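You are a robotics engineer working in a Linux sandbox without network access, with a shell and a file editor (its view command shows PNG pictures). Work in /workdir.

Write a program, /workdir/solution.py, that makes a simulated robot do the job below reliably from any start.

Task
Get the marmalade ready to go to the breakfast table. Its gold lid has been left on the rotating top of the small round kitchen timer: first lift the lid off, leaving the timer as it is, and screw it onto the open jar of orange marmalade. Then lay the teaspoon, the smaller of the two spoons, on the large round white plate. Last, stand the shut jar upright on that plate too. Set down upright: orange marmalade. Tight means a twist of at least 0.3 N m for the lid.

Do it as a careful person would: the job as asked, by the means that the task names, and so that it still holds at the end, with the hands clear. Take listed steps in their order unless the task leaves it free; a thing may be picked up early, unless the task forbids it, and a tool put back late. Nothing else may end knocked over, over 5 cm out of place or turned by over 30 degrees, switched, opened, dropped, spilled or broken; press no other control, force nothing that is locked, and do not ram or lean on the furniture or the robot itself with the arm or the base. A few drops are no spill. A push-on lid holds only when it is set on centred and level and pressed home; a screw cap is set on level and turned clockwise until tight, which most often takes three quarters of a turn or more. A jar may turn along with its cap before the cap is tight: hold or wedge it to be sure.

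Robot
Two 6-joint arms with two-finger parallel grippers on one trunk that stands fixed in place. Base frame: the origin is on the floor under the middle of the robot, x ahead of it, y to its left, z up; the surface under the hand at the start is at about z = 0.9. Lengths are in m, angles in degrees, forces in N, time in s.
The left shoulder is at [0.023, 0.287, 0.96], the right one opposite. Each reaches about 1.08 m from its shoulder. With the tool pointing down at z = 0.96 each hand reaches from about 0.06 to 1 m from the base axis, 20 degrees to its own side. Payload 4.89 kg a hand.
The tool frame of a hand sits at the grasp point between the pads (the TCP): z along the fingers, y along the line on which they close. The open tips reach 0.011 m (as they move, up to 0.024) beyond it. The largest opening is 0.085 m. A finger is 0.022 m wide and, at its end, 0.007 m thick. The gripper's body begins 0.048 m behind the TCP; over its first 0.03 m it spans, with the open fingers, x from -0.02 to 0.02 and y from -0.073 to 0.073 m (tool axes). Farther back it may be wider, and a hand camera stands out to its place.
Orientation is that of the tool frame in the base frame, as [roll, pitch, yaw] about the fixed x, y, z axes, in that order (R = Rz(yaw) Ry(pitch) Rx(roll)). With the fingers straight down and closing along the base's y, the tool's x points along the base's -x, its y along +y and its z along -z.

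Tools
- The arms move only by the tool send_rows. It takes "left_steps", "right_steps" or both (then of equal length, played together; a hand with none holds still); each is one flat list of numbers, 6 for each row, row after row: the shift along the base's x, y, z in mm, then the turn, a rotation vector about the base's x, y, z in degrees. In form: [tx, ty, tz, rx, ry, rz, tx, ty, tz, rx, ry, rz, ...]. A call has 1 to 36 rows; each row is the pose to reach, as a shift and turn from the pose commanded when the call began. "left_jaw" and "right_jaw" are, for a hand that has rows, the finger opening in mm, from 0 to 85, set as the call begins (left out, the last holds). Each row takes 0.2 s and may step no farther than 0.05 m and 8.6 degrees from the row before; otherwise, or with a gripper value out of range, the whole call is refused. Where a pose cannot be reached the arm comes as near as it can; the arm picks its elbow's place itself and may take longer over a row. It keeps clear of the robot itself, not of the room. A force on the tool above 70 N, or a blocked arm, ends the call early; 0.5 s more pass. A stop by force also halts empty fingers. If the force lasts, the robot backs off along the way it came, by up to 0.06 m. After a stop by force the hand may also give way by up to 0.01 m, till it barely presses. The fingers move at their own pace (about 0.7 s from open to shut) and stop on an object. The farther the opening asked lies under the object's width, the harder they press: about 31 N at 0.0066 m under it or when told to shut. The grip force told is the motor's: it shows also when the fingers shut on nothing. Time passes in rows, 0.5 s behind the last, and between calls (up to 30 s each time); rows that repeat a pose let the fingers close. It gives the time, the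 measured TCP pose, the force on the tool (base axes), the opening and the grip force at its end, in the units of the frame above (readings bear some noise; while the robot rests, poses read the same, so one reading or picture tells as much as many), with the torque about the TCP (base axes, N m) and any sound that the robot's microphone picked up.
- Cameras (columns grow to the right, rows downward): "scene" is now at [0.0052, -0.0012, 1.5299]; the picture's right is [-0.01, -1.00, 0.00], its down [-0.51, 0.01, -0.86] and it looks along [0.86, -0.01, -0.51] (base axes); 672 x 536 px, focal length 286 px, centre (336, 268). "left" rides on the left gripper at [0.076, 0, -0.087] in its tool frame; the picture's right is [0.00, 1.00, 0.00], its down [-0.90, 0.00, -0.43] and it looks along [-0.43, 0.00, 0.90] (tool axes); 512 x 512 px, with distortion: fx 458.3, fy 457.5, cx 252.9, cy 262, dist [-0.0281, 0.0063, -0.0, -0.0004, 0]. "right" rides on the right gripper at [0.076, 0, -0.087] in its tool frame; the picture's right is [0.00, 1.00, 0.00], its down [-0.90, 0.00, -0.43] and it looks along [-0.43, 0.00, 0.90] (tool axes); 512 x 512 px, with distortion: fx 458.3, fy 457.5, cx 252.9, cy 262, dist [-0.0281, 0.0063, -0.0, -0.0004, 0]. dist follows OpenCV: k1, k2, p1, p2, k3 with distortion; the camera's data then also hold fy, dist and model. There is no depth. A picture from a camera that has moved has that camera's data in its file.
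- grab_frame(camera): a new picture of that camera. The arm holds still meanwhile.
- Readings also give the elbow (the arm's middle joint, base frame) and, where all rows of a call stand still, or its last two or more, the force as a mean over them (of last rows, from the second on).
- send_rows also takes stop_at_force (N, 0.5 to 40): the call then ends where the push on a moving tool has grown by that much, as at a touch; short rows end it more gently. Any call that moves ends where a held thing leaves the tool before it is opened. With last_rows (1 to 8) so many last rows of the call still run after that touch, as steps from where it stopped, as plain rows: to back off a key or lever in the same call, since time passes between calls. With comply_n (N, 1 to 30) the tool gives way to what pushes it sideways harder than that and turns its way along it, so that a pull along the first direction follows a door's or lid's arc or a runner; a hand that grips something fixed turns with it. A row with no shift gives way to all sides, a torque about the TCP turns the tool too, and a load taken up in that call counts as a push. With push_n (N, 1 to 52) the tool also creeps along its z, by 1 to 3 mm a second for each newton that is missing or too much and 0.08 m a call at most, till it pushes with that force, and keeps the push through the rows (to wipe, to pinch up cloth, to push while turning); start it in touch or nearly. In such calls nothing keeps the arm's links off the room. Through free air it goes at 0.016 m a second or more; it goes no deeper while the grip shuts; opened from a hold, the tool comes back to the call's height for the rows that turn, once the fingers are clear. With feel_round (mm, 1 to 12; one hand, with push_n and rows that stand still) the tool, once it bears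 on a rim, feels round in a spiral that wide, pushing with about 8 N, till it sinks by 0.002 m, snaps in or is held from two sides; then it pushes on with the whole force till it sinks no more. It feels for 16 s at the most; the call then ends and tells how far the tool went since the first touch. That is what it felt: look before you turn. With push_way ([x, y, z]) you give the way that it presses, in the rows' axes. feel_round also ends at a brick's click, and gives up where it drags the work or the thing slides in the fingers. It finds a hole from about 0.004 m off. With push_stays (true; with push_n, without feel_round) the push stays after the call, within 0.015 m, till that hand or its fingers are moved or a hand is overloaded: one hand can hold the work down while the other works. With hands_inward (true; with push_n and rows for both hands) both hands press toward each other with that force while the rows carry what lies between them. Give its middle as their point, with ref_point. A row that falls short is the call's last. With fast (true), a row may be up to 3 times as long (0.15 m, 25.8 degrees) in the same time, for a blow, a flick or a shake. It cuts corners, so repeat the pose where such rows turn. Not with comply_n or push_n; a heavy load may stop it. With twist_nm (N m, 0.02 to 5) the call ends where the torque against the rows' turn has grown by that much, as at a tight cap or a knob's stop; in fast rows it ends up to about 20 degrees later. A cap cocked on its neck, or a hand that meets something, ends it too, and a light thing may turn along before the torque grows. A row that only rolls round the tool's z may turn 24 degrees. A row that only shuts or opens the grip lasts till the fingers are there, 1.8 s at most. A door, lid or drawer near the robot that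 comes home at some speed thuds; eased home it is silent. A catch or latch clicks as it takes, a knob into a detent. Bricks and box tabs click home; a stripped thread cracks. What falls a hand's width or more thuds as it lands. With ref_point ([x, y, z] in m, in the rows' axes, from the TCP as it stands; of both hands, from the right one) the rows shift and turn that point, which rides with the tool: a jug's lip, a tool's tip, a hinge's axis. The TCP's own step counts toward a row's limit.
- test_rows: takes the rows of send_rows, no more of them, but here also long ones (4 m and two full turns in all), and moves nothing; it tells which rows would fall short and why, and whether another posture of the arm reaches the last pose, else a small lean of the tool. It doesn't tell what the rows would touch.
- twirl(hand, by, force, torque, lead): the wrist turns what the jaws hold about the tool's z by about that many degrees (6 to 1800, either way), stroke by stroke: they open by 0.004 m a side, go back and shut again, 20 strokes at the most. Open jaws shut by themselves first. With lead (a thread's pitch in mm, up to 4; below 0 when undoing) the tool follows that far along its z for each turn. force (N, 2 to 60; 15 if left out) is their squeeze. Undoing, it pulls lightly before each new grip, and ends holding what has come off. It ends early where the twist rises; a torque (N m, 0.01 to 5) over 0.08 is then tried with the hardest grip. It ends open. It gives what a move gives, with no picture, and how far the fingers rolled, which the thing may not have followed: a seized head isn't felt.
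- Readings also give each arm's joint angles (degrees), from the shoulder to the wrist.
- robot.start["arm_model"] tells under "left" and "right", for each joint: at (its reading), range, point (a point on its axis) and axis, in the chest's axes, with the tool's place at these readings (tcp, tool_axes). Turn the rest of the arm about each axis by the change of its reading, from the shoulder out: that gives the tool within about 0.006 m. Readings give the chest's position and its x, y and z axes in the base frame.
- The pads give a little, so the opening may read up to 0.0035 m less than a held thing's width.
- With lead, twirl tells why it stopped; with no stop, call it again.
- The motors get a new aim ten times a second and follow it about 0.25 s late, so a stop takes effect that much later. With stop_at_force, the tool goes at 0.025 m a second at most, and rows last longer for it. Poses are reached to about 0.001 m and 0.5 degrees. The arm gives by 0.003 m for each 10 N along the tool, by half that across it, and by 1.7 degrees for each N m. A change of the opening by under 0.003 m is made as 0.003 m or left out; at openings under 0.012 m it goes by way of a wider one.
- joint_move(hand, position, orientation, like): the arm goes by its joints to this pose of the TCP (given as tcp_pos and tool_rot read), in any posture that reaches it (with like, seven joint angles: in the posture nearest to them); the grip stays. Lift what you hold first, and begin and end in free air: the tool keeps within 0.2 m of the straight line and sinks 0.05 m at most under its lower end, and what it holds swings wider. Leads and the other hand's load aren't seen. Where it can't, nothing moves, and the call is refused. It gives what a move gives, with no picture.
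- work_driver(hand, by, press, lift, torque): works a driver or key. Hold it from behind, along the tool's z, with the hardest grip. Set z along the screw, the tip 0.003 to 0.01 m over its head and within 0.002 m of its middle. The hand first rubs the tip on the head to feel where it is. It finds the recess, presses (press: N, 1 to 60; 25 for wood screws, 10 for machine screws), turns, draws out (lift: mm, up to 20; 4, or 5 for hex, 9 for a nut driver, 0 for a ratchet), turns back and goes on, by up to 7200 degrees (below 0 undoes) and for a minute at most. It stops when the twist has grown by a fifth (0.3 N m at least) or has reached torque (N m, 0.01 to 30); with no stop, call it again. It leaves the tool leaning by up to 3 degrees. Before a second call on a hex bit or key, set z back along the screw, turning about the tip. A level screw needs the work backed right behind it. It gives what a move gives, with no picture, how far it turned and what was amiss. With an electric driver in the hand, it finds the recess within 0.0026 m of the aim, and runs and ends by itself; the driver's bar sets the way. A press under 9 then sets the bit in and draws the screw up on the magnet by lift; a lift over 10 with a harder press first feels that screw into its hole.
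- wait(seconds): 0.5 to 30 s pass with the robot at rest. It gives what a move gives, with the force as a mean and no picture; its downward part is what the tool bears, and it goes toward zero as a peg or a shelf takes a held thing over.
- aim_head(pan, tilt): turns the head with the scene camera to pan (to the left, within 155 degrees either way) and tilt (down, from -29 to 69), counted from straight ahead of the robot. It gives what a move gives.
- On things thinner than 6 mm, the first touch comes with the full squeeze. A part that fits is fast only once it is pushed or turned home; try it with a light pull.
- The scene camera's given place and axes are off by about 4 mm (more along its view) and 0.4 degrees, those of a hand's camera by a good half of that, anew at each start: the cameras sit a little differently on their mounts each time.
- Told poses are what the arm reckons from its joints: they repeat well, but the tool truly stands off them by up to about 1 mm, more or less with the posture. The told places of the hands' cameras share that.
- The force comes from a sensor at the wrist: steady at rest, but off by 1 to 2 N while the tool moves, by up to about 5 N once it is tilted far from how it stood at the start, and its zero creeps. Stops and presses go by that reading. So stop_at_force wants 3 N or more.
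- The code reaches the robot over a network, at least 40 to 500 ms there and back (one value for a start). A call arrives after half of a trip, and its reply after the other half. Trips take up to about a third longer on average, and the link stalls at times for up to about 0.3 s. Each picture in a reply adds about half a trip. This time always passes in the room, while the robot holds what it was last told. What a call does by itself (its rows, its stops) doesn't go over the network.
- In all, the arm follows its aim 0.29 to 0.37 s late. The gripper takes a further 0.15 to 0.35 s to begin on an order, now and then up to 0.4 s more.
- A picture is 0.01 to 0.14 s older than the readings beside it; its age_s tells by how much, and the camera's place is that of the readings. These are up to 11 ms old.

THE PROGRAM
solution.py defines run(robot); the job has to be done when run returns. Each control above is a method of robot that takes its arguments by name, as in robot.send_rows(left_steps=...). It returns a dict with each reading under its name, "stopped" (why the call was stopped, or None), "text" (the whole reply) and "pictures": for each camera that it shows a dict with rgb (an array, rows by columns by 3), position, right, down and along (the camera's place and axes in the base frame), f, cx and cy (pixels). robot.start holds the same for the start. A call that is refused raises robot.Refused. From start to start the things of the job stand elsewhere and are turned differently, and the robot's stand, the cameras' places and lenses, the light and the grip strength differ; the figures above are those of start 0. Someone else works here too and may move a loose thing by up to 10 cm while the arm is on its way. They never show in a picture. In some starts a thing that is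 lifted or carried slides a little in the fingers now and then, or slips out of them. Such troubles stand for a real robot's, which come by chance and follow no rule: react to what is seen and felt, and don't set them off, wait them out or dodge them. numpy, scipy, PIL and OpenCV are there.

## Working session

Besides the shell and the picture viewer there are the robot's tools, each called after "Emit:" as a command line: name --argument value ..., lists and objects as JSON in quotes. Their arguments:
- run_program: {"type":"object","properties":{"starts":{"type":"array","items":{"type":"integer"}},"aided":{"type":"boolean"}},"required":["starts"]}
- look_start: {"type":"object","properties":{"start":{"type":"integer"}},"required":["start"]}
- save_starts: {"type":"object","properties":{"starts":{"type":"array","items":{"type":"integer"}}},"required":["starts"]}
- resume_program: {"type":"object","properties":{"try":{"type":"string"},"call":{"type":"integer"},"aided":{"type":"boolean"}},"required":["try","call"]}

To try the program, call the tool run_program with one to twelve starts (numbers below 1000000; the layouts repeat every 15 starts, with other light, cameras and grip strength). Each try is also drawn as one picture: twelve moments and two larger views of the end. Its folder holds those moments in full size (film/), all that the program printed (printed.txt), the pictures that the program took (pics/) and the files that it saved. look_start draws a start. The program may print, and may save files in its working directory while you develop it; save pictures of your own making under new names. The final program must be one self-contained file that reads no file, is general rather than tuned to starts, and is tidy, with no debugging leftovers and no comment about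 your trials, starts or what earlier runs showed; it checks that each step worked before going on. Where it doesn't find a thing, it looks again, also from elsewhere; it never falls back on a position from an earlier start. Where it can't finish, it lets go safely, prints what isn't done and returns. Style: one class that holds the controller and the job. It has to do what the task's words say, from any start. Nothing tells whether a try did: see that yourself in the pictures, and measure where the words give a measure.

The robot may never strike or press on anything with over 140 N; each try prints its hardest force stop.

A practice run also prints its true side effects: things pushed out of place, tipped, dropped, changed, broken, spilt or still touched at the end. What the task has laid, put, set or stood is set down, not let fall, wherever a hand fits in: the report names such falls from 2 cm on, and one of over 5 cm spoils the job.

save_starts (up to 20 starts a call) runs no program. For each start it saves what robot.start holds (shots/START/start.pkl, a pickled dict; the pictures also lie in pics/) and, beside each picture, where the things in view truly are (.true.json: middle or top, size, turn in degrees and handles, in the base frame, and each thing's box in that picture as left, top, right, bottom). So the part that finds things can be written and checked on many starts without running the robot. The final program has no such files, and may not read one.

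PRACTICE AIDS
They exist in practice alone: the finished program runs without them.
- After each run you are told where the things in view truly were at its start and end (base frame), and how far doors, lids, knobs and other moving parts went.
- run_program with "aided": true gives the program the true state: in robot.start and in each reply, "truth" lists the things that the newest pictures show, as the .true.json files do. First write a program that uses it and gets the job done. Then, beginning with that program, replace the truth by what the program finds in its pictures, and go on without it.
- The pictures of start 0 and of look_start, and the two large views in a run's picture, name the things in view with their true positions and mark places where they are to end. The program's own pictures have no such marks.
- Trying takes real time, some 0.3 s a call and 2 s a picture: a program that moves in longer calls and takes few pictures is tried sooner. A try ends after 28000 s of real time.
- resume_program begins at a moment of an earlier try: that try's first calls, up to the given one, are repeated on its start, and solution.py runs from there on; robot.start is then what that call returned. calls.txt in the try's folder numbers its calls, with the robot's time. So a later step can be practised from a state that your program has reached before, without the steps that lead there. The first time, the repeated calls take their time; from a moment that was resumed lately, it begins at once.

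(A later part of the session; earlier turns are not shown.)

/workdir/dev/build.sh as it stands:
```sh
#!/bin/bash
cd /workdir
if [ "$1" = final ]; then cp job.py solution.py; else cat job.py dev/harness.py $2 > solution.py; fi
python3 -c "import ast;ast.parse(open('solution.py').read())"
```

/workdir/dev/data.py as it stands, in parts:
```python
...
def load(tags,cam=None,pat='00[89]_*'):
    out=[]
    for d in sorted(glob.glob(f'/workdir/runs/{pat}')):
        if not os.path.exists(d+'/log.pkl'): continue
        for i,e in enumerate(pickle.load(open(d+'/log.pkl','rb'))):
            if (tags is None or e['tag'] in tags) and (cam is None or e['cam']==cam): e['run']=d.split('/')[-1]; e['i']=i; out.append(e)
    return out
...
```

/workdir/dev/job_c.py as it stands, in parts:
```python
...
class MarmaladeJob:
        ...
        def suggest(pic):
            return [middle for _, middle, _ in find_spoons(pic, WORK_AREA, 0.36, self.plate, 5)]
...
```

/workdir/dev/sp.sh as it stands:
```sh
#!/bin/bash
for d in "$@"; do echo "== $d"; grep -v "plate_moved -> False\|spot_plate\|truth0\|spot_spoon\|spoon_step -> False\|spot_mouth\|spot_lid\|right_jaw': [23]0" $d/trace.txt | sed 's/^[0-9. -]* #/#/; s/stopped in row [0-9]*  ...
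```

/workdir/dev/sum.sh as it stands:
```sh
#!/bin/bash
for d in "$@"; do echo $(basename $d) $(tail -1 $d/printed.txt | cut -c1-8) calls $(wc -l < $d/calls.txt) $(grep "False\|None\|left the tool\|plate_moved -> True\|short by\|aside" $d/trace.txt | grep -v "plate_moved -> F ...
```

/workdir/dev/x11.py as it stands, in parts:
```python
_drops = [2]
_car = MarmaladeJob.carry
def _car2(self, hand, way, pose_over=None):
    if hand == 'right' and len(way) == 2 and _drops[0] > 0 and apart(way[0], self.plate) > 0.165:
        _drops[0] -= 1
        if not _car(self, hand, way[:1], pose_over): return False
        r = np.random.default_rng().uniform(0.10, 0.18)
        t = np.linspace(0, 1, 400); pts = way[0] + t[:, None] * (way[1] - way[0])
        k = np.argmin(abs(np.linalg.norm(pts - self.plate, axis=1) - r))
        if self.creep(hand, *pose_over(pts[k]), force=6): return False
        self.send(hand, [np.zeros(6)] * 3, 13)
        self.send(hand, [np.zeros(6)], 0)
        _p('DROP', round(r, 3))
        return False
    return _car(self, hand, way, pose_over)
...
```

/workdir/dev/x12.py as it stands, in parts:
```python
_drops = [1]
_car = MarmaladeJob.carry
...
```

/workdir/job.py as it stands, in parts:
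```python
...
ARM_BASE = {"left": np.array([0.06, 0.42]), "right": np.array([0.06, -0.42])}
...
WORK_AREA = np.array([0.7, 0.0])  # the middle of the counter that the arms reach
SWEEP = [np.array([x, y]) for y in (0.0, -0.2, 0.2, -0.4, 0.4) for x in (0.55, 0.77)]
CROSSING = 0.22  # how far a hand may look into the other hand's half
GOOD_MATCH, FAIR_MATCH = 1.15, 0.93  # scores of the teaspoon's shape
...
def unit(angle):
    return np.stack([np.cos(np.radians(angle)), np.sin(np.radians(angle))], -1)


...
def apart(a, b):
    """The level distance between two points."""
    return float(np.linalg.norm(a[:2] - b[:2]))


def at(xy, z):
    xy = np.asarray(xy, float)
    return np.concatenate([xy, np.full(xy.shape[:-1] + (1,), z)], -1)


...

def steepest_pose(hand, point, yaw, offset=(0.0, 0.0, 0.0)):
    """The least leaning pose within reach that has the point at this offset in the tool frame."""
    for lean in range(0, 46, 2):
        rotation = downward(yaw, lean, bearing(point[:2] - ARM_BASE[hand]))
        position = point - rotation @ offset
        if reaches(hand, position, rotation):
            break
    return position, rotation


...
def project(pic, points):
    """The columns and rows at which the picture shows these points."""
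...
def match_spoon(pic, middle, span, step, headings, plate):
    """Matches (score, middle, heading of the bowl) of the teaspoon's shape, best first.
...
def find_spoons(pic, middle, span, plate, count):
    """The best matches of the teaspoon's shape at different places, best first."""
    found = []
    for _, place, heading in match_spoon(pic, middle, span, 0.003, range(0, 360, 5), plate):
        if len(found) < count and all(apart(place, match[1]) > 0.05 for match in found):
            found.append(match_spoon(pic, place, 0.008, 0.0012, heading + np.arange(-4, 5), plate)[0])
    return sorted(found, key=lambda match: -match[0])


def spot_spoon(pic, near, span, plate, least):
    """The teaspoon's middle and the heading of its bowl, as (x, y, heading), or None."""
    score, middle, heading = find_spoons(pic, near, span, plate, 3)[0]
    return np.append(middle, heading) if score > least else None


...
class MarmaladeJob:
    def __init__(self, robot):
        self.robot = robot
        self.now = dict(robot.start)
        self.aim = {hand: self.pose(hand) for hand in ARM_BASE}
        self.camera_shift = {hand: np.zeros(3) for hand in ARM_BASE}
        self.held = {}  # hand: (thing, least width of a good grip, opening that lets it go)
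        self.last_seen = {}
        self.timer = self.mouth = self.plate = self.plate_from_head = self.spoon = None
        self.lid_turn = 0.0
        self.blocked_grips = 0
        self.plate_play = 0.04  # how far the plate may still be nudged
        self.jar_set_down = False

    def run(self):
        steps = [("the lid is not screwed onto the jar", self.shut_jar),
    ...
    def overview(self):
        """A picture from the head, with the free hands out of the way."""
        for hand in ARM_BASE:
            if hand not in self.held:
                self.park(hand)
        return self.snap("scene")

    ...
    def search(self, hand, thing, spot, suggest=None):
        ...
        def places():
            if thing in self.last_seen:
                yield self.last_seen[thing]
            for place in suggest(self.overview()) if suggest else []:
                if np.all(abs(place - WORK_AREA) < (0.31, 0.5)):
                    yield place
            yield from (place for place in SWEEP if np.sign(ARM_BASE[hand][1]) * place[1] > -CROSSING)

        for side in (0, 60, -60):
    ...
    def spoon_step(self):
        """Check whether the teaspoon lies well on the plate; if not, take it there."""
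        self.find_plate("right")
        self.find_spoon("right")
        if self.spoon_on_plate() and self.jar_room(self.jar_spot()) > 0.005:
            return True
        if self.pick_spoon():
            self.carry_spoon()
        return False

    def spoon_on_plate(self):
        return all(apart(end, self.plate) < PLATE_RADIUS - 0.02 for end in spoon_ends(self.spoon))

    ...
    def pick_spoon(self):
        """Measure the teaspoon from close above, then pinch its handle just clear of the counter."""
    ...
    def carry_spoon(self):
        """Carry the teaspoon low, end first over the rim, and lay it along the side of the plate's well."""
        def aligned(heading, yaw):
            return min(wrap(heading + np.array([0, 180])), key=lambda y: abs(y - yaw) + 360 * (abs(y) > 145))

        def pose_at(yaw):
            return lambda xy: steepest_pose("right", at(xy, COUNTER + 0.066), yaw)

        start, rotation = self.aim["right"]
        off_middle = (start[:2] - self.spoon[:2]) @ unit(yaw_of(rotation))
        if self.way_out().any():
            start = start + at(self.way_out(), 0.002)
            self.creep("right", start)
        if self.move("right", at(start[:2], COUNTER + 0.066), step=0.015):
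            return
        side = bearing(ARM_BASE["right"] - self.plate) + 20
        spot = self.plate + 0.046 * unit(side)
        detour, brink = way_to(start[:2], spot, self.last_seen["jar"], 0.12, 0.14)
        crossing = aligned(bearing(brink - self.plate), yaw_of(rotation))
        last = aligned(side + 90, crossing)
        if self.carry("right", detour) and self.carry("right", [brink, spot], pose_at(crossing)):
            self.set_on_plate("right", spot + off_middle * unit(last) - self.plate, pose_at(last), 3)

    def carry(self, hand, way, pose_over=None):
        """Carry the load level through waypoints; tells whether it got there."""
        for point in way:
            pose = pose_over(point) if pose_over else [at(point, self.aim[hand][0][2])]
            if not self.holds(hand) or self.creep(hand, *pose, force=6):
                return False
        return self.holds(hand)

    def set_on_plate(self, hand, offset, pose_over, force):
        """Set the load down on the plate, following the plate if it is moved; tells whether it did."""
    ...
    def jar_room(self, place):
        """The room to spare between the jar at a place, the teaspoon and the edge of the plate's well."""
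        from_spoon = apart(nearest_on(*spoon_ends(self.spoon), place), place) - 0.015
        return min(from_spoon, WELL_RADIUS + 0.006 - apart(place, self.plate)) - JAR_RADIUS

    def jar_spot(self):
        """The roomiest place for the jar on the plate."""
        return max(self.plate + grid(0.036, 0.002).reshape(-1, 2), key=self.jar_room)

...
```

```bash
cd /workdir && dev/sum.sh runs/045_*; for s in 1006 1010; do dev/sp.sh runs/045_start$s | sed -n '1p;/tighten_lid/,$p' | grep -v "jar_spot\|push_n\|pinpoint\|still_there\|fit_jar\|truth lid\|find_jar\|lift_jar\|pick_jar\|left_jaw\|jar_step\|carry_jar" | sed 's/truth orange marmalade jar/J/; s/ tcp / /' | cut -c1-96 | head -60; done
```

```text
045_start1004 Done: th calls 192 SLIPx spoon_step#108 spoon_step#134 jar_slid#166 jar_step#172 SHORTx
045_start1006 Done: th calls 283 SLIPx spoon_step#107 spoon_step#133 SLIPx lift_jar#163 carry_jar#163 jar_step#163 jar_slid#188 SLIPx set_on_plate#189 carry_jar#189 jar_step#189 bring_jar_back#210 jar_step#210 bring_jar_back#232 jar_step#232 jar_slid#259 jar_step#265
045_start1007 Done: th calls 163 spoon_step#105 jar_slid#137 jar_step#143 SHORTx
045_start1010 Done: th calls 248 spot_spoon#95 pick_spoon#95 spoon_step#95 spot_spoon#103 spot_spoon#110 pick_spoon#110 spoon_step#110 spot_spoon#121 pick_spoon#121 spoon_step#121 spot_spoon#132 pick_spoon#132 spoon_step#132 spot_spoon#140 spot_spoon#144 spot_spoon#146 move_jar_aside#169 pick_spoon#169 spoon_step#169 spoon_step#192 jar_slid#224 jar_step#230
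== runs/045_start1006
#84 pic20 tighten_lid -> True
#86 t166.1 right {'right_jaw': 85} [0.596, 0.0546, 0.9385] w 0.0853  
#96 pic24 FS 1.5941,[0.6154, -0.224],245.0000
#98 pic25 FS 1.4954,[0.6075, -0.231],245.0000
#100 pic26 FS 1.5848,[0.6102, -0.2322],246.0000
#103 t221.2 right {'saf': 4} [0.6141, -0.2254, 0.9236] w 0.0303 STOP  TOUCH 
T [0.612, -0.228, 0.907] yaw -117.0 tilt 13
#106 t224.8 right {'right_jaw': 0} [0.6139, -0.2254, 0.9246] w 0.0068  
#106 pic27 pick_spoon -> True
T [0.611, -0.221, 0.907] yaw -114.0 tilt 0
#107 t226.2 right {} [0.614, -0.2256, 0.9662] w 0.0 STOP  the held thing left the tool 
#117 pic31 FS 1.5067,[0.6102, -0.2238],245.0000
#119 pic32 FS 1.6492,[0.6119, -0.2273],246.0000
#122 t264.5 right {'saf': 4} [0.6156, -0.2197, 0.9235] w 0.0299 STOP  TOUCH 
T [0.614, -0.222, 0.907] yaw -116.0 tilt 5
#125 t268.0 right {'right_jaw': 0} [0.6155, -0.2197, 0.9245] w 0.0068  
#125 pic33 pick_spoon -> True
T [0.614, -0.222, 0.949] yaw -116.0 tilt 5
T [0.691, -0.117, 0.949] yaw -128.0 tilt 5
T [0.775, -0.005, 0.948] yaw -128.0 tilt 5
T [0.773, 0.0, 0.949] yaw -40.0 tilt 5
T [0.773, 0.0, 0.918] yaw -40.0 tilt 5
#131 t291.5 right {'saf': 3} [0.7715, 0.0024, 0.936] w 0.0068 STOP  TOUCH 
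T [0.777, 0.006, 0.913] yaw -46.0 tilt 13
#133 pic35 set_on_plate -> True
#142 pic39 FS 1.7067,[0.78, 0.0024],315.0000
#142 pic39 spoon_step -> True
#157 pic47 FS 1.7193,[0.7779, 0.0045],315.0000
#163 t354.0 left {} [0.5933, 0.0559, 1.0068] w 0.0612 STOP  the held thing left the tool 
#180 pic57 FS 1.7299,[0.7787, 0.0054],316.0000
J [0.596, 0.054, 0.989] yaw -48.0 tilt 0
J [0.614, 0.054, 0.989] yaw -48.0 tilt 0
#188 pic60 jar_slid -> False
J [0.756, 0.056, 0.963] yaw -54.0 tilt 17
#189 t408.3 left {'saf': 6} [0.7447, 0.0569, 1.0109] w 0.0612 STOP  the held thing left the tool
#189 pic60 set_on_plate -> False
J [0.754, 0.057, 0.963] yaw -54.0 tilt 15
J [0.755, 0.057, 0.998] yaw -54.0 tilt 15
J [0.734, 0.056, 0.97] yaw -56.0 tilt 10
#210 t451.7 left {'saf': 6} [0.7281, 0.0573, 1.0243] w 0.0615 STOP  TOUCH 
#210 pic67 bring_jar_back -> None
J [0.751, 0.056, 0.963] yaw -58.0 tilt 20
T [0.779, 0.004, 0.913] yaw -43.0 tilt 8
J [0.751, 0.055, 1.0] yaw -58.0 tilt 19
J [0.588, 0.056, 1.0] yaw -58.0 tilt 19
J [0.597, 0.057, 0.987] yaw -57.0 tilt 2
#232 pic74 bring_jar_back -> None
J [0.597, 0.057, 0.952] yaw -57.0 tilt 1
#233 t508.4 left {'saf': 7} [0.5935, 0.0574, 0.9758] w 0.0717 STOP  TOUCH 
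#251 pic82 FS 1.7736,[0.7802, 0.0026],319.0000
J [0.598, 0.056, 0.988] yaw -54.0 tilt 0
J [0.611, 0.056, 0.988] yaw -54.0 tilt 0
#259 pic85 jar_slid -> False
J [0.787, 0.057, 0.988] yaw -54.0 tilt 0
J [0.826, 0.057, 0.986] yaw -51.0 tilt 0
J [0.826, 0.057, 0.958] yaw -51.0 tilt 0
#263 t574.1 left {'saf': 7} [0.8231, 0.058, 0.9814] w 0.0707 STOP  TOUCH 
#265 pic87 set_on_plate -> True
#282 pic95 FS 1.8029,[0.7802, 0.0026],319.0000
== runs/045_start1010
#76 pic18 tighten_lid -> True
#78 t164.8 right {'right_jaw': 85} [0.4842, -0.0845, 0.9386] w 0.0851  
#88 pic22 FS 1.0956,[1.0134, -0.2746],171.0000
#90 pic23 FS 1.1811,[0.7911, 0.4229],10.0000
#92 pic24 FS 1.1727,[0.7909, 0.4241],10.0000
#95 pic25 FS 0.6329,[0.7886, 0.4256],12.0000
#95 pic25 pick_spoon -> False
#103 pic29 FS 1.1224,[0.7897, 0.4238],11.0000
#105 pic30 FS 1.0571,[1.0122, -0.2088],184.0000
#107 pic31 FS 1.1620,[0.7914, 0.4237],9.0000
#110 pic32 FS 0.6347,[0.7856, 0.4244],12.0000
#110 pic32 pick_spoon -> False
#118 pic36 FS 1.1687,[0.7914, 0.4237],10.0000
#121 pic37 FS 0.6236,[0.7886, 0.4242],11.0000
#121 pic37 pick_spoon -> False
#129 pic41 FS 1.1844,[0.7914, 0.4237],10.0000
#132 pic42 FS 0.6691,[0.7857, 0.4234],11.0000
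#132 pic42 pick_spoon -> False
#140 pic46 FS 1.0935,[0.7908, 0.4236],10.0000
#142 pic47 FS 1.0515,[0.3039, 0.2595],101.0000
#144 pic48 FS 1.0351,[0.7783, 0.2818],71.0000
#146 pic49 FS 1.0839,[0.7905, 0.4239],11.0000
#148 pic50 FS 1.5950,[0.5662, -0.105],271.0000
#150 pic51 FS 1.6670,[0.5662, -0.108],271.0000
J [0.486, -0.084, 0.951] yaw -122.0 tilt 0
J [0.486, -0.084, 0.963] yaw -122.0 tilt 0
J [0.488, 0.014, 0.963] yaw -122.0 tilt 0
J [0.488, 0.013, 0.952] yaw -122.0 tilt 0
#166 t441.4 left {'saf': 7} [0.4867, 0.0162, 0.9707] w 0.0704 STOP  TOUCH 
#169 pic56 move_jar_aside -> None
#169 pic56 pick_spoon -> False
#176 pic60 FS 1.6756,[0.5662, -0.108],270.0000
#178 pic61 FS 1.5696,[0.5662, -0.108],271.0000
#181 t482.0 right {'saf': 4} [0.567, -0.0988, 0.9241] w 0.0304 STOP  TOUCH 
#184 t486.0 right {'right_jaw': 0} [0.567, -0.0995, 0.9252] w 0.0067  
#184 pic62 pick_spoon -> True
T [0.567, -0.103, 0.948] yaw -90.0 tilt 1
T [0.579, -0.098, 0.948] yaw -162.0 tilt 2
T [0.717, -0.078, 0.947] yaw -162.0 tilt 2
T [0.725, -0.081, 0.948] yaw 138.0 tilt 2
T [0.725, -0.08, 0.917] yaw 139.0 tilt 5
#190 t506.0 right {'saf': 3} [0.7269, -0.0817, 0.9359] w 0.0067 STOP  TOUCH 
T [0.728, -0.076, 0.915] yaw 142.0 tilt 18
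#192 pic64 set_on_plate -> True
#201 pic68 FS 1.6431,[0.7328, -0.0776],142.0000
#201 pic68 spoon_step -> True
#216 pic76 FS 1.6086,[0.7297, -0.0766],141.0000
J [0.489, 0.013, 0.99] yaw -122.0 tilt 0
J [0.551, 0.006, 0.989] yaw -122.0 tilt 0
#224 pic79 jar_slid -> False
J [0.726, -0.012, 0.989] yaw -122.0 tilt 0
J [0.765, -0.017, 0.989] yaw -122.0 tilt 0
J [0.765, -0.017, 0.958] yaw -122.0 tilt 0
#228 t592.7 left {'saf': 7} [0.762, -0.0162, 0.978] w 0.0717 STOP  TOUCH 
#230 pic81 set_on_plate -> True
#247 pic89 FS 1.5303,[0.7297, -0.0766],142.0000
```

```bash
cd /workdir && python3 - <<'E'
import pickle,numpy as np,cv2,sys
sys.path.insert(0,'.')
import job as B
L=pickle.load(open('runs/045_start1010/log.pkl','rb'))
T=[]
for i in (22,23,25):
    p=L[i]['pic']; p['position']=np.array(p['position']); im=p['rgb'].copy()
    for xy,c in (((0.791,0.424),(255,0,0)),((0.566,-0.103),(0,255,0))):
        u=B.project(p,B.at(np.array(xy),0.909)); cv2.circle(im,(int(u[0]),int(u[1])),16,c,1)
    if i==22: im=cv2.resize(im[110:290,180:420],(512,384))
    else: im=cv2.resize(im,(384,384))
    T.append(im)
cv2.imwrite('dev/rim.png',np.hstack(T)[...,::-1])
E
```

```text
(no output)
```

View /workdir/dev/rim.png

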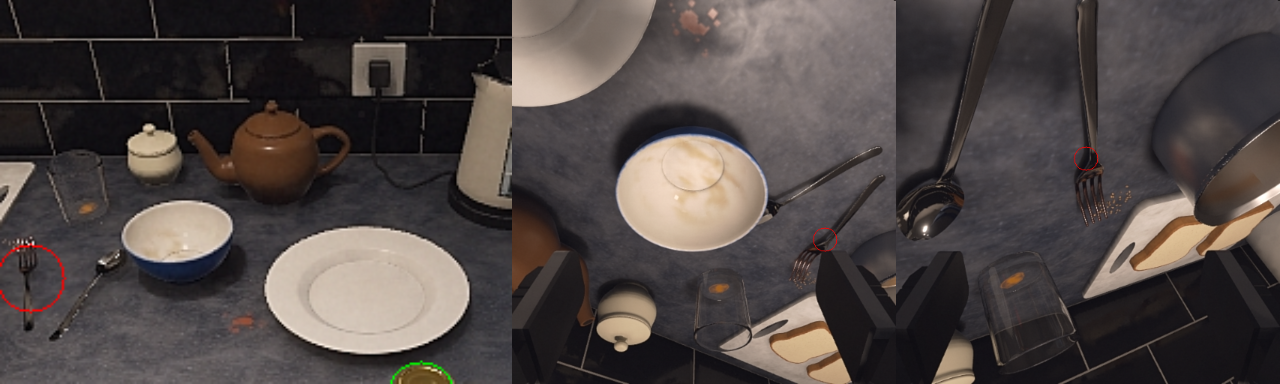

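```bash
cd /workdir && python3 - <<'E'
s=open('job.py').read()
def rep(a,b):
    global s
    assert s.count(a)==1,(a,s.count(a)); s=s.replace(a,b)
rep('''def steepest_pose(hand''','''def in_area(hand, place):
    """Whether a place is on the part of the counter where this hand works."""
    return np.all(abs(place - WORK_AREA) < (0.31, 0.5)) and np.sign(ARM_BASE[hand][1]) * place[1] > -CROSSING


def steepest_pose(hand''')
rep('''    """The best matches of the teaspoon's shape at different places, best first."""
    found = []
    for _, place, heading in match_spoon(pic, middle, span, 0.003, range(0, 360, 5), plate):
        if len(found) < count and all(apart(place, match[1]) > 0.05 for match in found):
''','''    """The best matches of the teaspoon's shape at different places in the right hand's area, best first."""
    found = []
    for _, place, heading in match_spoon(pic, middle, span, 0.003, range(0, 360, 5), plate):
        if len(found) < count and in_area("right", place) and all(apart(place, m[1]) > 0.05 for m in found):
''')
rep('''    score, middle, heading = find_spoons(pic, near, span, plate, 3)[0]
    return np.append(middle, heading) if score > least else None
''','''    found = find_spoons(pic, near, span, plate, 3)
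    return next((np.append(middle, heading) for score, middle, heading in found if score > least), None)
''')
rep('''            for place in suggest(self.overview()) if suggest else []:
                if np.all(abs(place - WORK_AREA) < (0.31, 0.5)):
                    yield place
            yield from (place for place in SWEEP if np.sign(ARM_BASE[hand][1]) * place[1] > -CROSSING)
''','''            suggested = suggest(self.overview()) if suggest else []
            yield from (place for place in suggested + SWEEP if in_area(hand, place))
''')
rep('''        """Check whether the teaspoon lies well on the plate; if not, take it there."""
''','''        """Check whether the teaspoon was laid well on the plate; if not, take it there."""
''')
rep('''        if self.spoon_on_plate() and self.jar_room(self.jar_spot()) > 0.005:
            return True
        if self.pick_spoon():
            self.carry_spoon()
        return False
''','''        slipped, self.spoon_slipped = self.spoon_slipped, False
        if not slipped and self.spoon_on_plate() and self.jar_room(self.jar_spot()) > 0.005:
            return True
        self.spoon_slipped = self.pick_spoon() and not self.carry_spoon()
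        return False
''')
rep('''        self.jar_set_down = False

''','''        self.spoon_slipped = self.jar_set_down = False

''')
rep('''COUNTER + 0.066), step=0.015):
            return
''','''COUNTER + 0.066), step=0.015):
            return False
''')
rep('''        if self.carry("right", detour) and self.carry("right", [brink, spot], pose_at(crossing)):
            self.set_on_plate("right", spot + off_middle * unit(last) - self.plate, pose_at(last), 3)
''','''        return (self.carry("right", detour) and self.carry("right", [brink, spot], pose_at(crossing))
                and self.set_on_plate("right", spot + off_middle * unit(last) - self.plate, pose_at(last), 3))
''')
rep("CROSSING = 0.22  # how far a hand may look into the other hand's half","CROSSING = 0.22  # how far a hand may work in the other hand's half")
open('job.py','w').write(s)
x=open('dev/x11.py').read().replace('uniform(0.10, 0.18)','uniform(0.045, 0.075)').replace('_drops = [2]','_drops = [1]')
open('dev/x13.py','w').write(x)
E
awk 'length>110{print FILENAME": "FNR}' job.py; dev/build.sh dev dev/x13.py
```

```text
(no output)
```

Emit:
run_program --starts '[209,210,211,213]' --aided true

```text
start 209: the program ran to its end; ended at 218 s after 93 calls; force stops 0; side effects: none; picture: runs/046_start209/film.png
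truly, at the start (base frame, m): orange marmalade jar middle [0.573, 0.029, 0.951], turned 114.0 degrees; teaspoon middle [0.612, -0.234, 0.907], turned -72.0 degrees; dinner plate middle [0.876, 0.026, 0.912], turned 180.0 degrees; kitchen timer middle [0.792, 0.261, 0.917], turned -169.0 degrees; mug middle [0.84, -0.32, 0.947], turned -125.0 degrees; lid middle [0.792, 0.261, 0.964], turned -170.0 degrees; dial middle [0.792, 0.261, 0.948], turned to 0.0 degrees (shut 0.0, open 355.0); tumbler middle [0.7, -0.52, 0.946], turned -90.0 degrees
truly, at the end (base frame, m): orange marmalade jar middle [0.573, 0.029, 0.951], turned 114.0 degrees; teaspoon middle [0.848, -0.008, 0.913], turned 144.0 degrees; dinner plate middle [0.876, 0.026, 0.912], turned 180.0 degrees; kitchen timer middle [0.792, 0.261, 0.917], turned -169.0 degrees; mug middle [0.84, -0.32, 0.947], turned -125.0 degrees; kettle lid middle [1.101, -0.223, 1.115], turned to -0.0 degrees (shut 0.0, open 82.0); lid middle [0.792, 0.261, 0.964], turned -170.0 degrees; dial middle [0.792, 0.261, 0.948], turned to 0.0 degrees (shut 0.0, open 355.0); kettle switch middle [1.003, -0.275, 0.938], turned to 0.0 degrees (shut 0.0, open 14.0); kettle middle [1.1, -0.251, 1.014], turned -90.0 degrees; cereal bowl middle [0.915, 0.265, 0.934], turned -90.0 degrees; teapot lid middle [1.131, 0.146, 1.029], turned -78.0 degrees
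truly, parts that move: dial turns from 0 (shut) to 355 (open) degrees: 0 at the start, 0 to 0 on the way, 0 at the end; cutlery drawer slides from 0 (shut) to 400 (open) mm: 0 at the start, 0 to 0 on the way, 0 at the end; kettle lid turns from 0 (shut) to 82 (open) degrees: -0 at the start, -0 to -0 on the way, -0 at the end; kettle switch turns from 0 (shut) to 14 (open) degrees: 0 at the start, 0 to 0 on the way, 0 at the end; food cupboard door turns from 0 (shut) to 100 (open) degrees: 0 at the start, 0 to 0 on the way, 0 at the end
laid

start 210: the program ran to its end; ended at 156 s after 67 calls; force stops 0; side effects: none; picture: runs/046_start210/film.png
truly, at the start (base frame, m): orange marmalade jar middle [0.6, -0.013, 0.951], turned 6.0 degrees; teaspoon middle [0.561, -0.205, 0.907], turned -109.0 degrees; dinner plate middle [0.85, -0.04, 0.912], turned -90.0 degrees; kitchen timer middle [0.619, 0.137, 0.917], turned -70.0 degrees; lid middle [0.619, 0.137, 0.964], turned -70.0 degrees; dial middle [0.619, 0.137, 0.948], turned to 0.0 degrees (shut 0.0, open 355.0); mug middle [0.84, -0.37, 0.947], turned -125.0 degrees; tumbler middle [0.7, -0.57, 0.946], turned -90.0 degrees; cutlery drawer middle [0.709, 0.15, 0.754], slid to 0.0 (shut 0.0, open 0.4); cereal bowl middle [0.915, 0.215, 0.934], turned -90.0 degrees
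truly, at the end (base frame, m): orange marmalade jar middle [0.6, -0.013, 0.951], turned 6.0 degrees; teaspoon middle [0.818, -0.07, 0.914], turned -45.0 degrees; dinner plate middle [0.85, -0.04, 0.912], turned -90.0 degrees; kitchen timer middle [0.619, 0.137, 0.917], turned -70.0 degrees; lid middle [0.619, 0.137, 0.964], turned -70.0 degrees; dial middle [0.619, 0.137, 0.948], turned to 0.0 degrees (shut 0.0, open 355.0); mug middle [0.84, -0.37, 0.947], turned -125.0 degrees; kettle lid middle [1.1, -0.274, 1.115], turned to -0.0 degrees (shut 0.0, open 82.0); kettle switch middle [1.003, -0.326, 0.938], turned to 0.0 degrees (shut 0.0, open 14.0); cereal bowl middle [0.915, 0.215, 0.934], turned -90.0 degrees; kettle middle [1.1, -0.302, 1.014], turned -90.0 degrees; teapot lid middle [1.131, 0.096, 1.029], turned -78.0 degrees
truly, parts that move: dial turns from 0 (shut) to 355 (open) degrees: 0 at the start, 0 to 0 on the way, 0 at the end; cutlery drawer slides from 0 (shut) to 400 (open) mm: 0 at the start, 0 to 0 on the way, 0 at the end; kettle lid turns from 0 (shut) to 82 (open) degrees: -0 at the start, -0 to -0 on the way, -0 at the end; kettle switch turns from 0 (shut) to 14 (open) degrees: 0 at the start, 0 to 0 on the way, 0 at the end; food cupboard door turns from 0 (shut) to 100 (open) degrees: 0 at the start, 0 to 0 on the way, 0 at the end
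laid

start 211: the program ran to its end; ended at 209 s after 88 calls; force stops 0; side effects: none; picture: runs/046_start211/film.png
truly, at the start (base frame, m): orange marmalade jar middle [0.596, 0.056, 0.951], turned -51.0 degrees; teaspoon middle [0.609, -0.226, 0.907], turned -115.0 degrees; dinner plate middle [0.807, 0.04, 0.912], turned 90.0 degrees; kitchen timer middle [0.659, 0.302, 0.917], turned -100.0 degrees; lid middle [0.659, 0.302, 0.964], turned -100.0 degrees; dial middle [0.659, 0.302, 0.948], turned to 0.0 degrees (shut 0.0, open 355.0); mug middle [0.79, -0.27, 0.947], turned -125.0 degrees; tumbler middle [0.65, -0.47, 0.946], turned -90.0 degrees
truly, at the end (base frame, m): orange marmalade jar middle [0.596, 0.056, 0.951], turned -51.0 degrees; teaspoon middle [0.781, 0.005, 0.913], turned -40.0 degrees; dinner plate middle [0.807, 0.04, 0.912], turned 90.0 degrees; kitchen timer middle [0.659, 0.302, 0.917], turned -100.0 degrees; mug middle [0.79, -0.27, 0.947], turned -125.0 degrees; lid middle [0.659, 0.302, 0.964], turned -100.0 degrees; dial middle [0.659, 0.302, 0.948], turned to 0.0 degrees (shut 0.0, open 355.0); kettle lid middle [1.051, -0.174, 1.115], turned to -0.0 degrees (shut 0.0, open 82.0); kettle switch middle [0.953, -0.226, 0.938], turned to 0.0 degrees (shut 0.0, open 14.0); kettle middle [1.05, -0.202, 1.014], turned -90.0 degrees; cereal bowl middle [0.865, 0.315, 0.934], turned -90.0 degrees
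truly, parts that move: dial turns from 0 (shut) to 355 (open) degrees: 0 at the start, 0 to 0 on the way, 0 at the end; cutlery drawer slides from 0 (shut) to 400 (open) mm: 0 at the start, 0 to 0 on the way, 0 at the end; kettle lid turns from 0 (shut) to 82 (open) degrees: -0 at the start, -0 to -0 on the way, -0 at the end; kettle switch turns from 0 (shut) to 14 (open) degrees: 0 at the start, 0 to 0 on the way, 0 at the end; food cupboard door turns from 0 (shut) to 100 (open) degrees: 0 at the start, 0 to 0 on the way, 0 at the end
laid

start 213: the program ran to its end; ended at 151 s after 67 calls; force stops 0; side effects: none; picture: runs/046_start213/film.png
truly, at the start (base frame, m): orange marmalade jar middle [0.555, -0.029, 0.951], turned 153.0 degrees; teaspoon middle [0.597, -0.22, 0.907], turned 46.0 degrees; dinner plate middle [0.8, 0.01, 0.912], turned -90.0 degrees; kitchen timer middle [0.54, 0.231, 0.917], turned -23.0 degrees; lid middle [0.54, 0.231, 0.964], turned -23.0 degrees; dial middle [0.54, 0.231, 0.948], turned to 0.0 degrees (shut 0.0, open 355.0); mug middle [0.79, -0.32, 0.947], turned -125.0 degrees; tumbler middle [0.65, -0.52, 0.946], turned -90.0 degrees; cereal bowl middle [0.865, 0.265, 0.934], turned -90.0 degrees; cutlery drawer middle [0.659, 0.2, 0.754], slid to 0.0 (shut 0.0, open 0.4); spoon middle [0.805, 0.385, 0.909], turned -16.0 degrees
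truly, at the end (base frame, m): orange marmalade jar middle [0.555, -0.029, 0.951], turned 153.0 degrees; teaspoon middle [0.777, -0.028, 0.915], turned 144.0 degrees; dinner plate middle [0.8, 0.01, 0.912], turned -90.0 degrees; kitchen timer middle [0.54, 0.231, 0.917], turned -23.0 degrees; lid middle [0.54, 0.231, 0.964], turned -23.0 degrees; dial middle [0.54, 0.231, 0.948], turned to 0.0 degrees (shut 0.0, open 355.0); mug middle [0.79, -0.32, 0.947], turned -125.0 degrees; kettle lid middle [1.05, -0.224, 1.115], turned to -0.0 degrees (shut 0.0, open 82.0); kettle switch middle [0.953, -0.276, 0.938], turned to 0.0 degrees (shut 0.0, open 14.0); kettle middle [1.05, -0.252, 1.014], turned -90.0 degrees; cereal bowl middle [0.865, 0.265, 0.934], turned -90.0 degrees; teapot lid middle [1.081, 0.146, 1.029], turned -78.0 degrees
truly, parts that move: dial turns from 0 (shut) to 355 (open) degrees: 0 at the start, 0 to 0 on the way, 0 at the end; cutlery drawer slides from 0 (shut) to 400 (open) mm: 0 at the start, 0 to 0 on the way, 0 at the end; kettle lid turns from 0 (shut) to 82 (open) degrees: -0 at the start, -0 to -0 on the way, -0 at the end; kettle switch turns from 0 (shut) to 14 (open) degrees: 0 at the start, 0 to 0 on the way, 0 at the end; food cupboard door turns from 0 (shut) to 100 (open) degrees: 0 at the start, 0 to 0 on the way, 0 at the end
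laid
```

```bash
cd /workdir && dev/build.sh final && cmp job.py solution.py && echo same && wc -l solution.py && python -c "import ast;ast.parse(open('solution.py').read())" && cat solution.py | head -330
```

```text
same
1032 solution.py
"""Screw the lid onto the marmalade jar, then put the teaspoon and the jar on the plate."""
from itertools import chain, product, repeat

import cv2
import numpy as np
from scipy import ndimage, optimize
from scipy.spatial.transform import Rotation

# Lengths are in metres, angles in degrees.
COUNTER = 0.9
JAR_RADIUS, OPEN_HEIGHT, SHUT_HEIGHT = 0.036, 0.103, 0.1065
GRIP_DEPTH, MASS_DEPTH = 0.034, 0.058  # under the shut jar's top: where it is gripped, and its centre of mass
LID_RADIUS, LID_HEIGHT = 0.0304, 0.014
PLATE_RADIUS, PLATE_HEIGHT, WELL_RADIUS, WELL_FLOOR = 0.134, 0.025, 0.073, 0.006
SPOON_LENGTH, SPOON_LEVEL = 0.14, COUNTER + 0.009
TIGHT = 0.5  # N m, well over the twist that is asked for

ARM_BASE = {"left": np.array([0.06, 0.42]), "right": np.array([0.06, -0.42])}
HAND_CAMERA = np.array([0.076, 0.0, -0.087])
HAND, FINGERS = (-0.045, 0.105, 0.067), (-0.011, 0.011, 0.025)  # outlines: least x, most x, most y
SIGHT = np.array([-0.31, 0.0, 0.95])  # a line of sight that passes clear of the fingers
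CLEAR = COUNTER + 0.16  # a hand at this height passes over the things of the job
CARRY = PLATE_HEIGHT + 0.013  # how far the jar is lifted
WORK_AREA = np.array([0.7, 0.0])  # the middle of the counter that the arms reach
SWEEP = [np.array([x, y]) for y in (0.0, -0.2, 0.2, -0.4, 0.4) for x in (0.55, 0.77)]
CROSSING = 0.22  # how far a hand may work in the other hand's half
GOOD_MATCH, FAIR_MATCH = 1.15, 0.93  # scores of the teaspoon's shape
TRIES = 10
UP = np.array([0.0, 0.0, 1.0])


# ---------------------------------------------------------------- geometry

def unit(angle):
    return np.stack([np.cos(np.radians(angle)), np.sin(np.radians(angle))], -1)


def bearing(vector):
    return float(np.degrees(np.arctan2(vector[1], vector[0])))


def wrap(angle):
    return (angle + 180) % 360 - 180


def apart(a, b):
    """The level distance between two points."""
    return float(np.linalg.norm(a[:2] - b[:2]))


def at(xy, z):
    xy = np.asarray(xy, float)
    return np.concatenate([xy, np.full(xy.shape[:-1] + (1,), z)], -1)


def grid(span, step):
    ticks = np.arange(-round(span / step), round(span / step) + 1) * step
    return np.stack(np.meshgrid(ticks, ticks, indexing="ij"), -1)


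def nearest_on(start, end, point):
    """The point of a segment that is nearest to the given one."""
    way = end - start
    return start + way * np.clip((point - start) @ way / (way @ way + 1e-12), 0, 1)


def route(start, end, obstacle, berth):
    """Level waypoints from start to end that give an obstacle a berth."""
    gap = nearest_on(start, end, obstacle) - obstacle
    if np.linalg.norm(gap) >= min(berth, apart(start, obstacle), apart(end, obstacle)) - 0.002:
        return [end]
    return [obstacle + 1.2 * berth * unit(bearing(gap)), end]


def way_to(start, end, obstacle, berth, short):
    """The waypoints of the detour round an obstacle, if any, and the point this far short of the end."""
    detour = route(start, end, obstacle, berth)[:-1]
    last = detour[-1] if detour else start
    return detour, end + min(apart(last, end), short) * unit(bearing(last - end))


def turn(vector):
    return Rotation.from_rotvec(vector, degrees=True).as_matrix()


def downward(yaw, lean=0.0, toward=0.0):
    """The tool pointing down, turned by yaw, with its fingers leaning toward a bearing."""
    return turn(lean * at(unit(toward - 90), 0)) @ turn(yaw * UP) @ np.diag([-1.0, 1.0, -1.0])


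def yaw_of(rotation):
    return wrap(bearing(rotation[:, 1]) - 90)


def clearance(outline, position, yaw, point):
    """The level distance of a point from a part of the downward tool."""
    back, front, side = outline
    x, y, _ = at(point - position, 0) @ downward(yaw)
    return np.hypot(max(back - x, x - front, 0), max(abs(y) - side, 0))


def arm_pan(hand, position, rotation):
    """The bearing of the plane in which the arm bends at this pose."""
    wrist = (position - 0.242 * rotation[:, 2])[:2] - ARM_BASE[hand]
    offset = np.degrees(np.arcsin(min(0.133 / np.linalg.norm(wrist), 1)))
    return bearing(wrist) + np.sign(ARM_BASE[hand][1]) * offset


def reaches(hand, position, rotation):
    outward = at(unit(arm_pan(hand, position, rotation)), 0)
    link = np.cross(rotation[:, 2], np.cross(UP, outward))
    wrist = position - 0.242 * rotation[:, 2] - 0.1 * link / np.linalg.norm(link)
    span = wrist - at(ARM_BASE[hand], 0.96)
    return np.hypot(span @ outward, span[2]) < 0.8


def in_area(hand, place):
    """Whether a place is on the part of the counter where this hand works."""
    return np.all(abs(place - WORK_AREA) < (0.31, 0.5)) and np.sign(ARM_BASE[hand][1]) * place[1] > -CROSSING


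def steepest_pose(hand, point, yaw, offset=(0.0, 0.0, 0.0)):
    """The least leaning pose within reach that has the point at this offset in the tool frame."""
    for lean in range(0, 46, 2):
        rotation = downward(yaw, lean, bearing(point[:2] - ARM_BASE[hand]))
        position = point - rotation @ offset
        if reaches(hand, position, rotation):
            break
    return position, rotation


def approach(position, rotation):
    """The places from which the hand comes to a pose along its fingers: high above, then close behind."""
    behind = position - 0.09 * rotation[:, 2]
    return at(behind[:2], CLEAR + 0.03), behind


def handy(position, rotation):
    """Whether the left hand can come to this pose at the jar and leave it, clear of the counter."""
    above, _ = approach(position, rotation)
    return (rotation[2, 2] < -0.45 and abs(rotation[2, 1]) < 0.4
            and (position + rotation @ HAND_CAMERA)[2] > COUNTER + 0.065
            and abs(yaw_of(rotation) - arm_pan("left", position, rotation)) < 160
            and reaches("left", position, rotation) and reaches("left", above, rotation))


def righting_plans(top, axis, place):
    """Ways to take the jar across its body and set it down at a place: (merit, grip pose, last pose).

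    Standing it up is best; next best is to lay it with its lid toward the arm, ready to be stood up.
    A lying jar is taken at its centre of mass, or it would swivel in the fingers.
    """
    tilt = Rotation.align_vectors([axis], [UP])[0].as_matrix()
    if axis[2] > 0.7:
        depth, slants = GRIP_DEPTH, (40, 50, 25, -40)
    else:
        depth, slants = MASS_DEPTH, (-60, -75, 90, -90, 105, -105, 120, -120)
    wanted = at(unit(bearing(ARM_BASE["left"] - place)), 5)
    endings = [(tilt.T, at(place, COUNTER + SHUT_HEIGHT - depth)),
               (np.eye(3), at(place, COUNTER + JAR_RADIUS))]
    for slant, yaw in product(slants, range(0, 360, 10)):
        rotation = tilt @ downward(yaw, slant, yaw)
        grip = top - depth * axis - 0.006 * rotation[:, 2]
        if not handy(grip, rotation):
            continue
        effort = abs(rotation[2, 1]) + abs(abs(slant) - 40) / 200 + abs(yaw_of(rotation)) / 1000
        for (righted, end), spin in product(endings, range(-135, 136, 45)):
            change = turn(spin * UP) @ righted
            if handy(end, change @ rotation):
                merit = wanted @ change @ axis - effort - abs(spin) / 500
                yield merit, (grip, rotation), (end, change @ rotation)


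# ---------------------------------------------------------------- pictures

def project(pic, points):
    """The columns and rows at which the picture shows these points."""
    axes = np.float32([pic["right"], pic["down"], pic["along"]])
    x, y, depth = np.moveaxis(np.float32(points - pic["position"]) @ axes.T, -1, 0)
    x, y = x / np.maximum(depth, 1e-3), y / np.maximum(depth, 1e-3)
    k1, k2, p1, p2, k3 = np.float32(pic.get("dist", np.zeros(5)))
    r = np.minimum(x * x + y * y, 2)
    column = pic["cx"] + pic["f"] * (x * k + 2 * p1 * x * y + p2 * (r + 2 * x * x))
    row = pic["cy"] + pic.get("fy", pic["f"]) * (y * k + 2 * p2 * x * y + p1 * (r + 2 * y * y))
    return np.float32(np.stack([column, row], -1))


def sample(pic, image, points):
    """The image's values where the picture shows these points; NaN outside of it."""
    return cv2.remap(image, project(pic, points), None, cv2.INTER_LINEAR, borderValue=np.nan)


def on_level(pic, point, z):
    """Where the line of sight through a point meets a level."""
    ray = point - pic["position"]
    return pic["position"] + ray * (z - pic["position"][2]) / ray[..., 2:]


def blur(image, sigma=0.8):
    return cv2.GaussianBlur(np.float32(image), (0, 0), sigma)


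def goldness(pic):
    r, g, b = cv2.split(blur(pic["rgb"]))
    return np.clip(np.minimum(g - b, 2.2 * g - 1.1 * r - 0.6 * b) / (r + g + b + 40), -0.08, 0.16)


def orangeness(pic):
    r, g, b = cv2.split(blur(pic["rgb"]))
    return np.minimum(1.2 * (g - b), r - g) / (r + g + b + 40)


def whiteness(pic):
    return np.log(blur(pic["rgb"]).min(2) + 15)


def peaks(scores, spacing, count):
    tops = np.argwhere(scores == ndimage.maximum_filter(scores, spacing))
    return [tuple(top) for top in tops[np.argsort(-scores[tuple(tops.T)])[:count]]]


def find_discs(pic, image, radius, z, middle=WORK_AREA, span=0.5, count=3):
    """The level discs that stand out most in the image, best first."""
    step = min(radius / 8, 0.005)
    places = middle + grid(span + 1.5 * radius, step)
    flat = np.nan_to_num(sample(pic, image - np.median(image), at(places, z)))
    ring = np.linalg.norm(grid(1.45 * radius, step), axis=-1) / radius
    disc, around = ring < 0.95, (ring > 1.1) & (ring < 1.45)
    scores = cv2.filter2D(flat, -1, np.float32(disc / disc.sum() - around / around.sum()))
    scores[np.abs(places - middle).max(-1) > span] = -np.inf
    return [places[top] for top in peaks(scores, 13, count)]


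def fit_arcs(pic, arcs, guess, span, fine=0.0002, depth=0.008):
    """Fit level arcs round a common axis, from coarse to fine; gives the centre and a score.

    An arc is (image, radius, height over the centre, first angle, last angle). The image is
    higher inside the arc than outside, and angle 0 points away from the camera.
    """
    centre, step, depths = guess, span / 12, 3
    while True:
        step = max(step, fine)
        ray = centre - pic["position"]
        shifts = np.unique(np.linspace(-depth, depth, depths))[:, None] * ray / ray[2]
        tries = (centre + at(grid(span, step), 0).reshape(-1, 1, 3) + shifts).reshape(-1, 1, 3)
        gap = max(step, 1.4 * (ray @ ray) / abs(ray[2]) / pic["f"])
        steps = []
        for image, radius, height, first, last in arcs:
            ways = unit(bearing(ray) + np.arange(first, last + 1, 4))
            inside = sample(pic, image, tries + at((radius - gap) * ways, height))
            outside = sample(pic, image, tries + at((radius + gap) * ways, height))
            steps.append(np.nan_to_num(np.tanh(inside - outside)))
        scores = np.hstack(steps).mean(1)
        centre = tries[scores.argmax(), 0]
        if step <= fine:
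            return centre, float(scores.max())
        span, step, depth, depths = 2.5 * step, step / 2.5, 0.7 * depth, 9


def fit_mouth(pic, guess):
    """The middle of the open jar's mouth near the guess, or None."""
    rgb = blur(pic["rgb"])
    red, log = np.log(rgb[..., 0] + 15) / 0.6, np.log(rgb + 20)
    edges = np.sqrt((cv2.Sobel(log, -1, 1, 0) ** 2 + cv2.Sobel(log, -1, 0, 1) ** 2).sum(2))
    edges = np.minimum(blur(edges, 1.0), 1.2) / 0.6
    arcs = [(red, 0.0247, -0.0005, 112, 248), (red, 0.0247, -0.0205, -60, 60),
            (edges, 0.0275, -0.001, -76, 76)]
    centre, score = fit_arcs(pic, arcs, guess, 0.018)
    return centre if score > 0.35 else None


def fit_lid(pic, guess, levels=None):
    """The middle of the lid's top near the guess, or None. Levels are other heights to try."""
    gold = goldness(pic) / 0.1
    arcs = [(gold, LID_RADIUS - 0.0009, -0.002, -92, 92), (gold, LID_RADIUS, -LID_HEIGHT, 116, 244)]
    guesses = [guess] if levels is None else [on_level(pic, guess, z) for z in levels]
    centre, score = max((fit_arcs(pic, arcs, g, 0.018) for g in guesses), key=lambda fit: fit[1])
    return centre if score > 0.28 else None


def fit_jar(pics, near, span):
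    """Fit the shut jar, upright or not, to its gold and orange; gives its top, its axis and a score."""
    lid_rings = [(0.0288, 0.001), (0.0298, LID_HEIGHT)]  # radius, depth under the top
    filling_rings = [(0.025, LID_HEIGHT), (0.032, 0.03), (0.032, 0.102)]
    parts = [np.vstack([at(radius * unit(np.arange(0, 360, 15)), -depth) for radius, depth in rings])
             for rings in (lid_rings, filling_rings)]
    evidence = [(np.clip((goldness(pic) - 0.06) / 0.04, -1, 1),
                 np.clip((orangeness(pic) - np.maximum(goldness(pic), 0) - 0.05) / 0.04, -0.1, 1))
                for pic in pics]

    def tilted(lean):
        angle = 1500 * np.linalg.norm(lean)
        return turn(at(unit(bearing(lean)), 0) * (90 if angle > 55 else angle))

    def misfit(pose):
        top, tilt, score = pose[:3], tilted(pose[3:]), 0
        for pic, images in zip(pics, evidence):
            canvas = np.zeros(images[0].shape, np.uint8)
            for index in (0, 1) if (top - pic["position"]) @ tilt[:, 2] > 0 else (1, 0):
                outline = cv2.convexHull(project(pic, top + parts[index] @ tilt.T))
                cv2.fillConvexPoly(canvas, np.int32(16 * outline), index + 1, shift=4)
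            score += images[0][canvas == 1].sum() + images[1][canvas == 2].sum()
        return -score / len(pics) / 5000

    def refine(pose, size=0.01):
        options = {"initial_simplex": pose + size * np.eye(6, 5), "xatol": 3e-4, "fatol": 1}
        return optimize.minimize(misfit, pose, method="Nelder-Mead", options=options).x

    places = at(near + grid(span + SHUT_HEIGHT, 0.003), COUNTER + 0.07)
    golden = np.nan_to_num(sample(pics[0], blur(np.maximum(evidence[0][0], 0), 16), places))
    guesses = []
    for lid, lean in product(peaks(golden, 15, 3), grid(0.05, 0.01).reshape(-1, 2)):
        axis = tilted(lean)[:, 2]
        height = COUNTER + 0.1 * axis[2] + JAR_RADIUS * np.hypot(*axis[:2]) + 0.005
        guesses.append(np.append(on_level(pics[0], places[lid], height) + 0.006 * axis, lean))
    best = refine(min(map(refine, sorted(guesses, key=misfit)[:4]), key=misfit), -0.005)
    return best[:3], tilted(best[3:])[:, 2], -misfit(best)


def jar_slid(before, after):
    """Whether the foot of the held jar has shifted by over 5 mm between two of the hand's pictures."""
    foot = orangeness(before)[60:260, 170:350]
    column, row = cv2.minMaxLoc(cv2.matchTemplate(orangeness(after), foot, cv2.TM_CCOEFF_NORMED))[3]
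    return np.hypot(column - 170, row - 60) > 15


def spot_jar(pic, near, span):
    top, _, score = fit_jar([pic], near, span)
    return top if score > 0.5 else None
```

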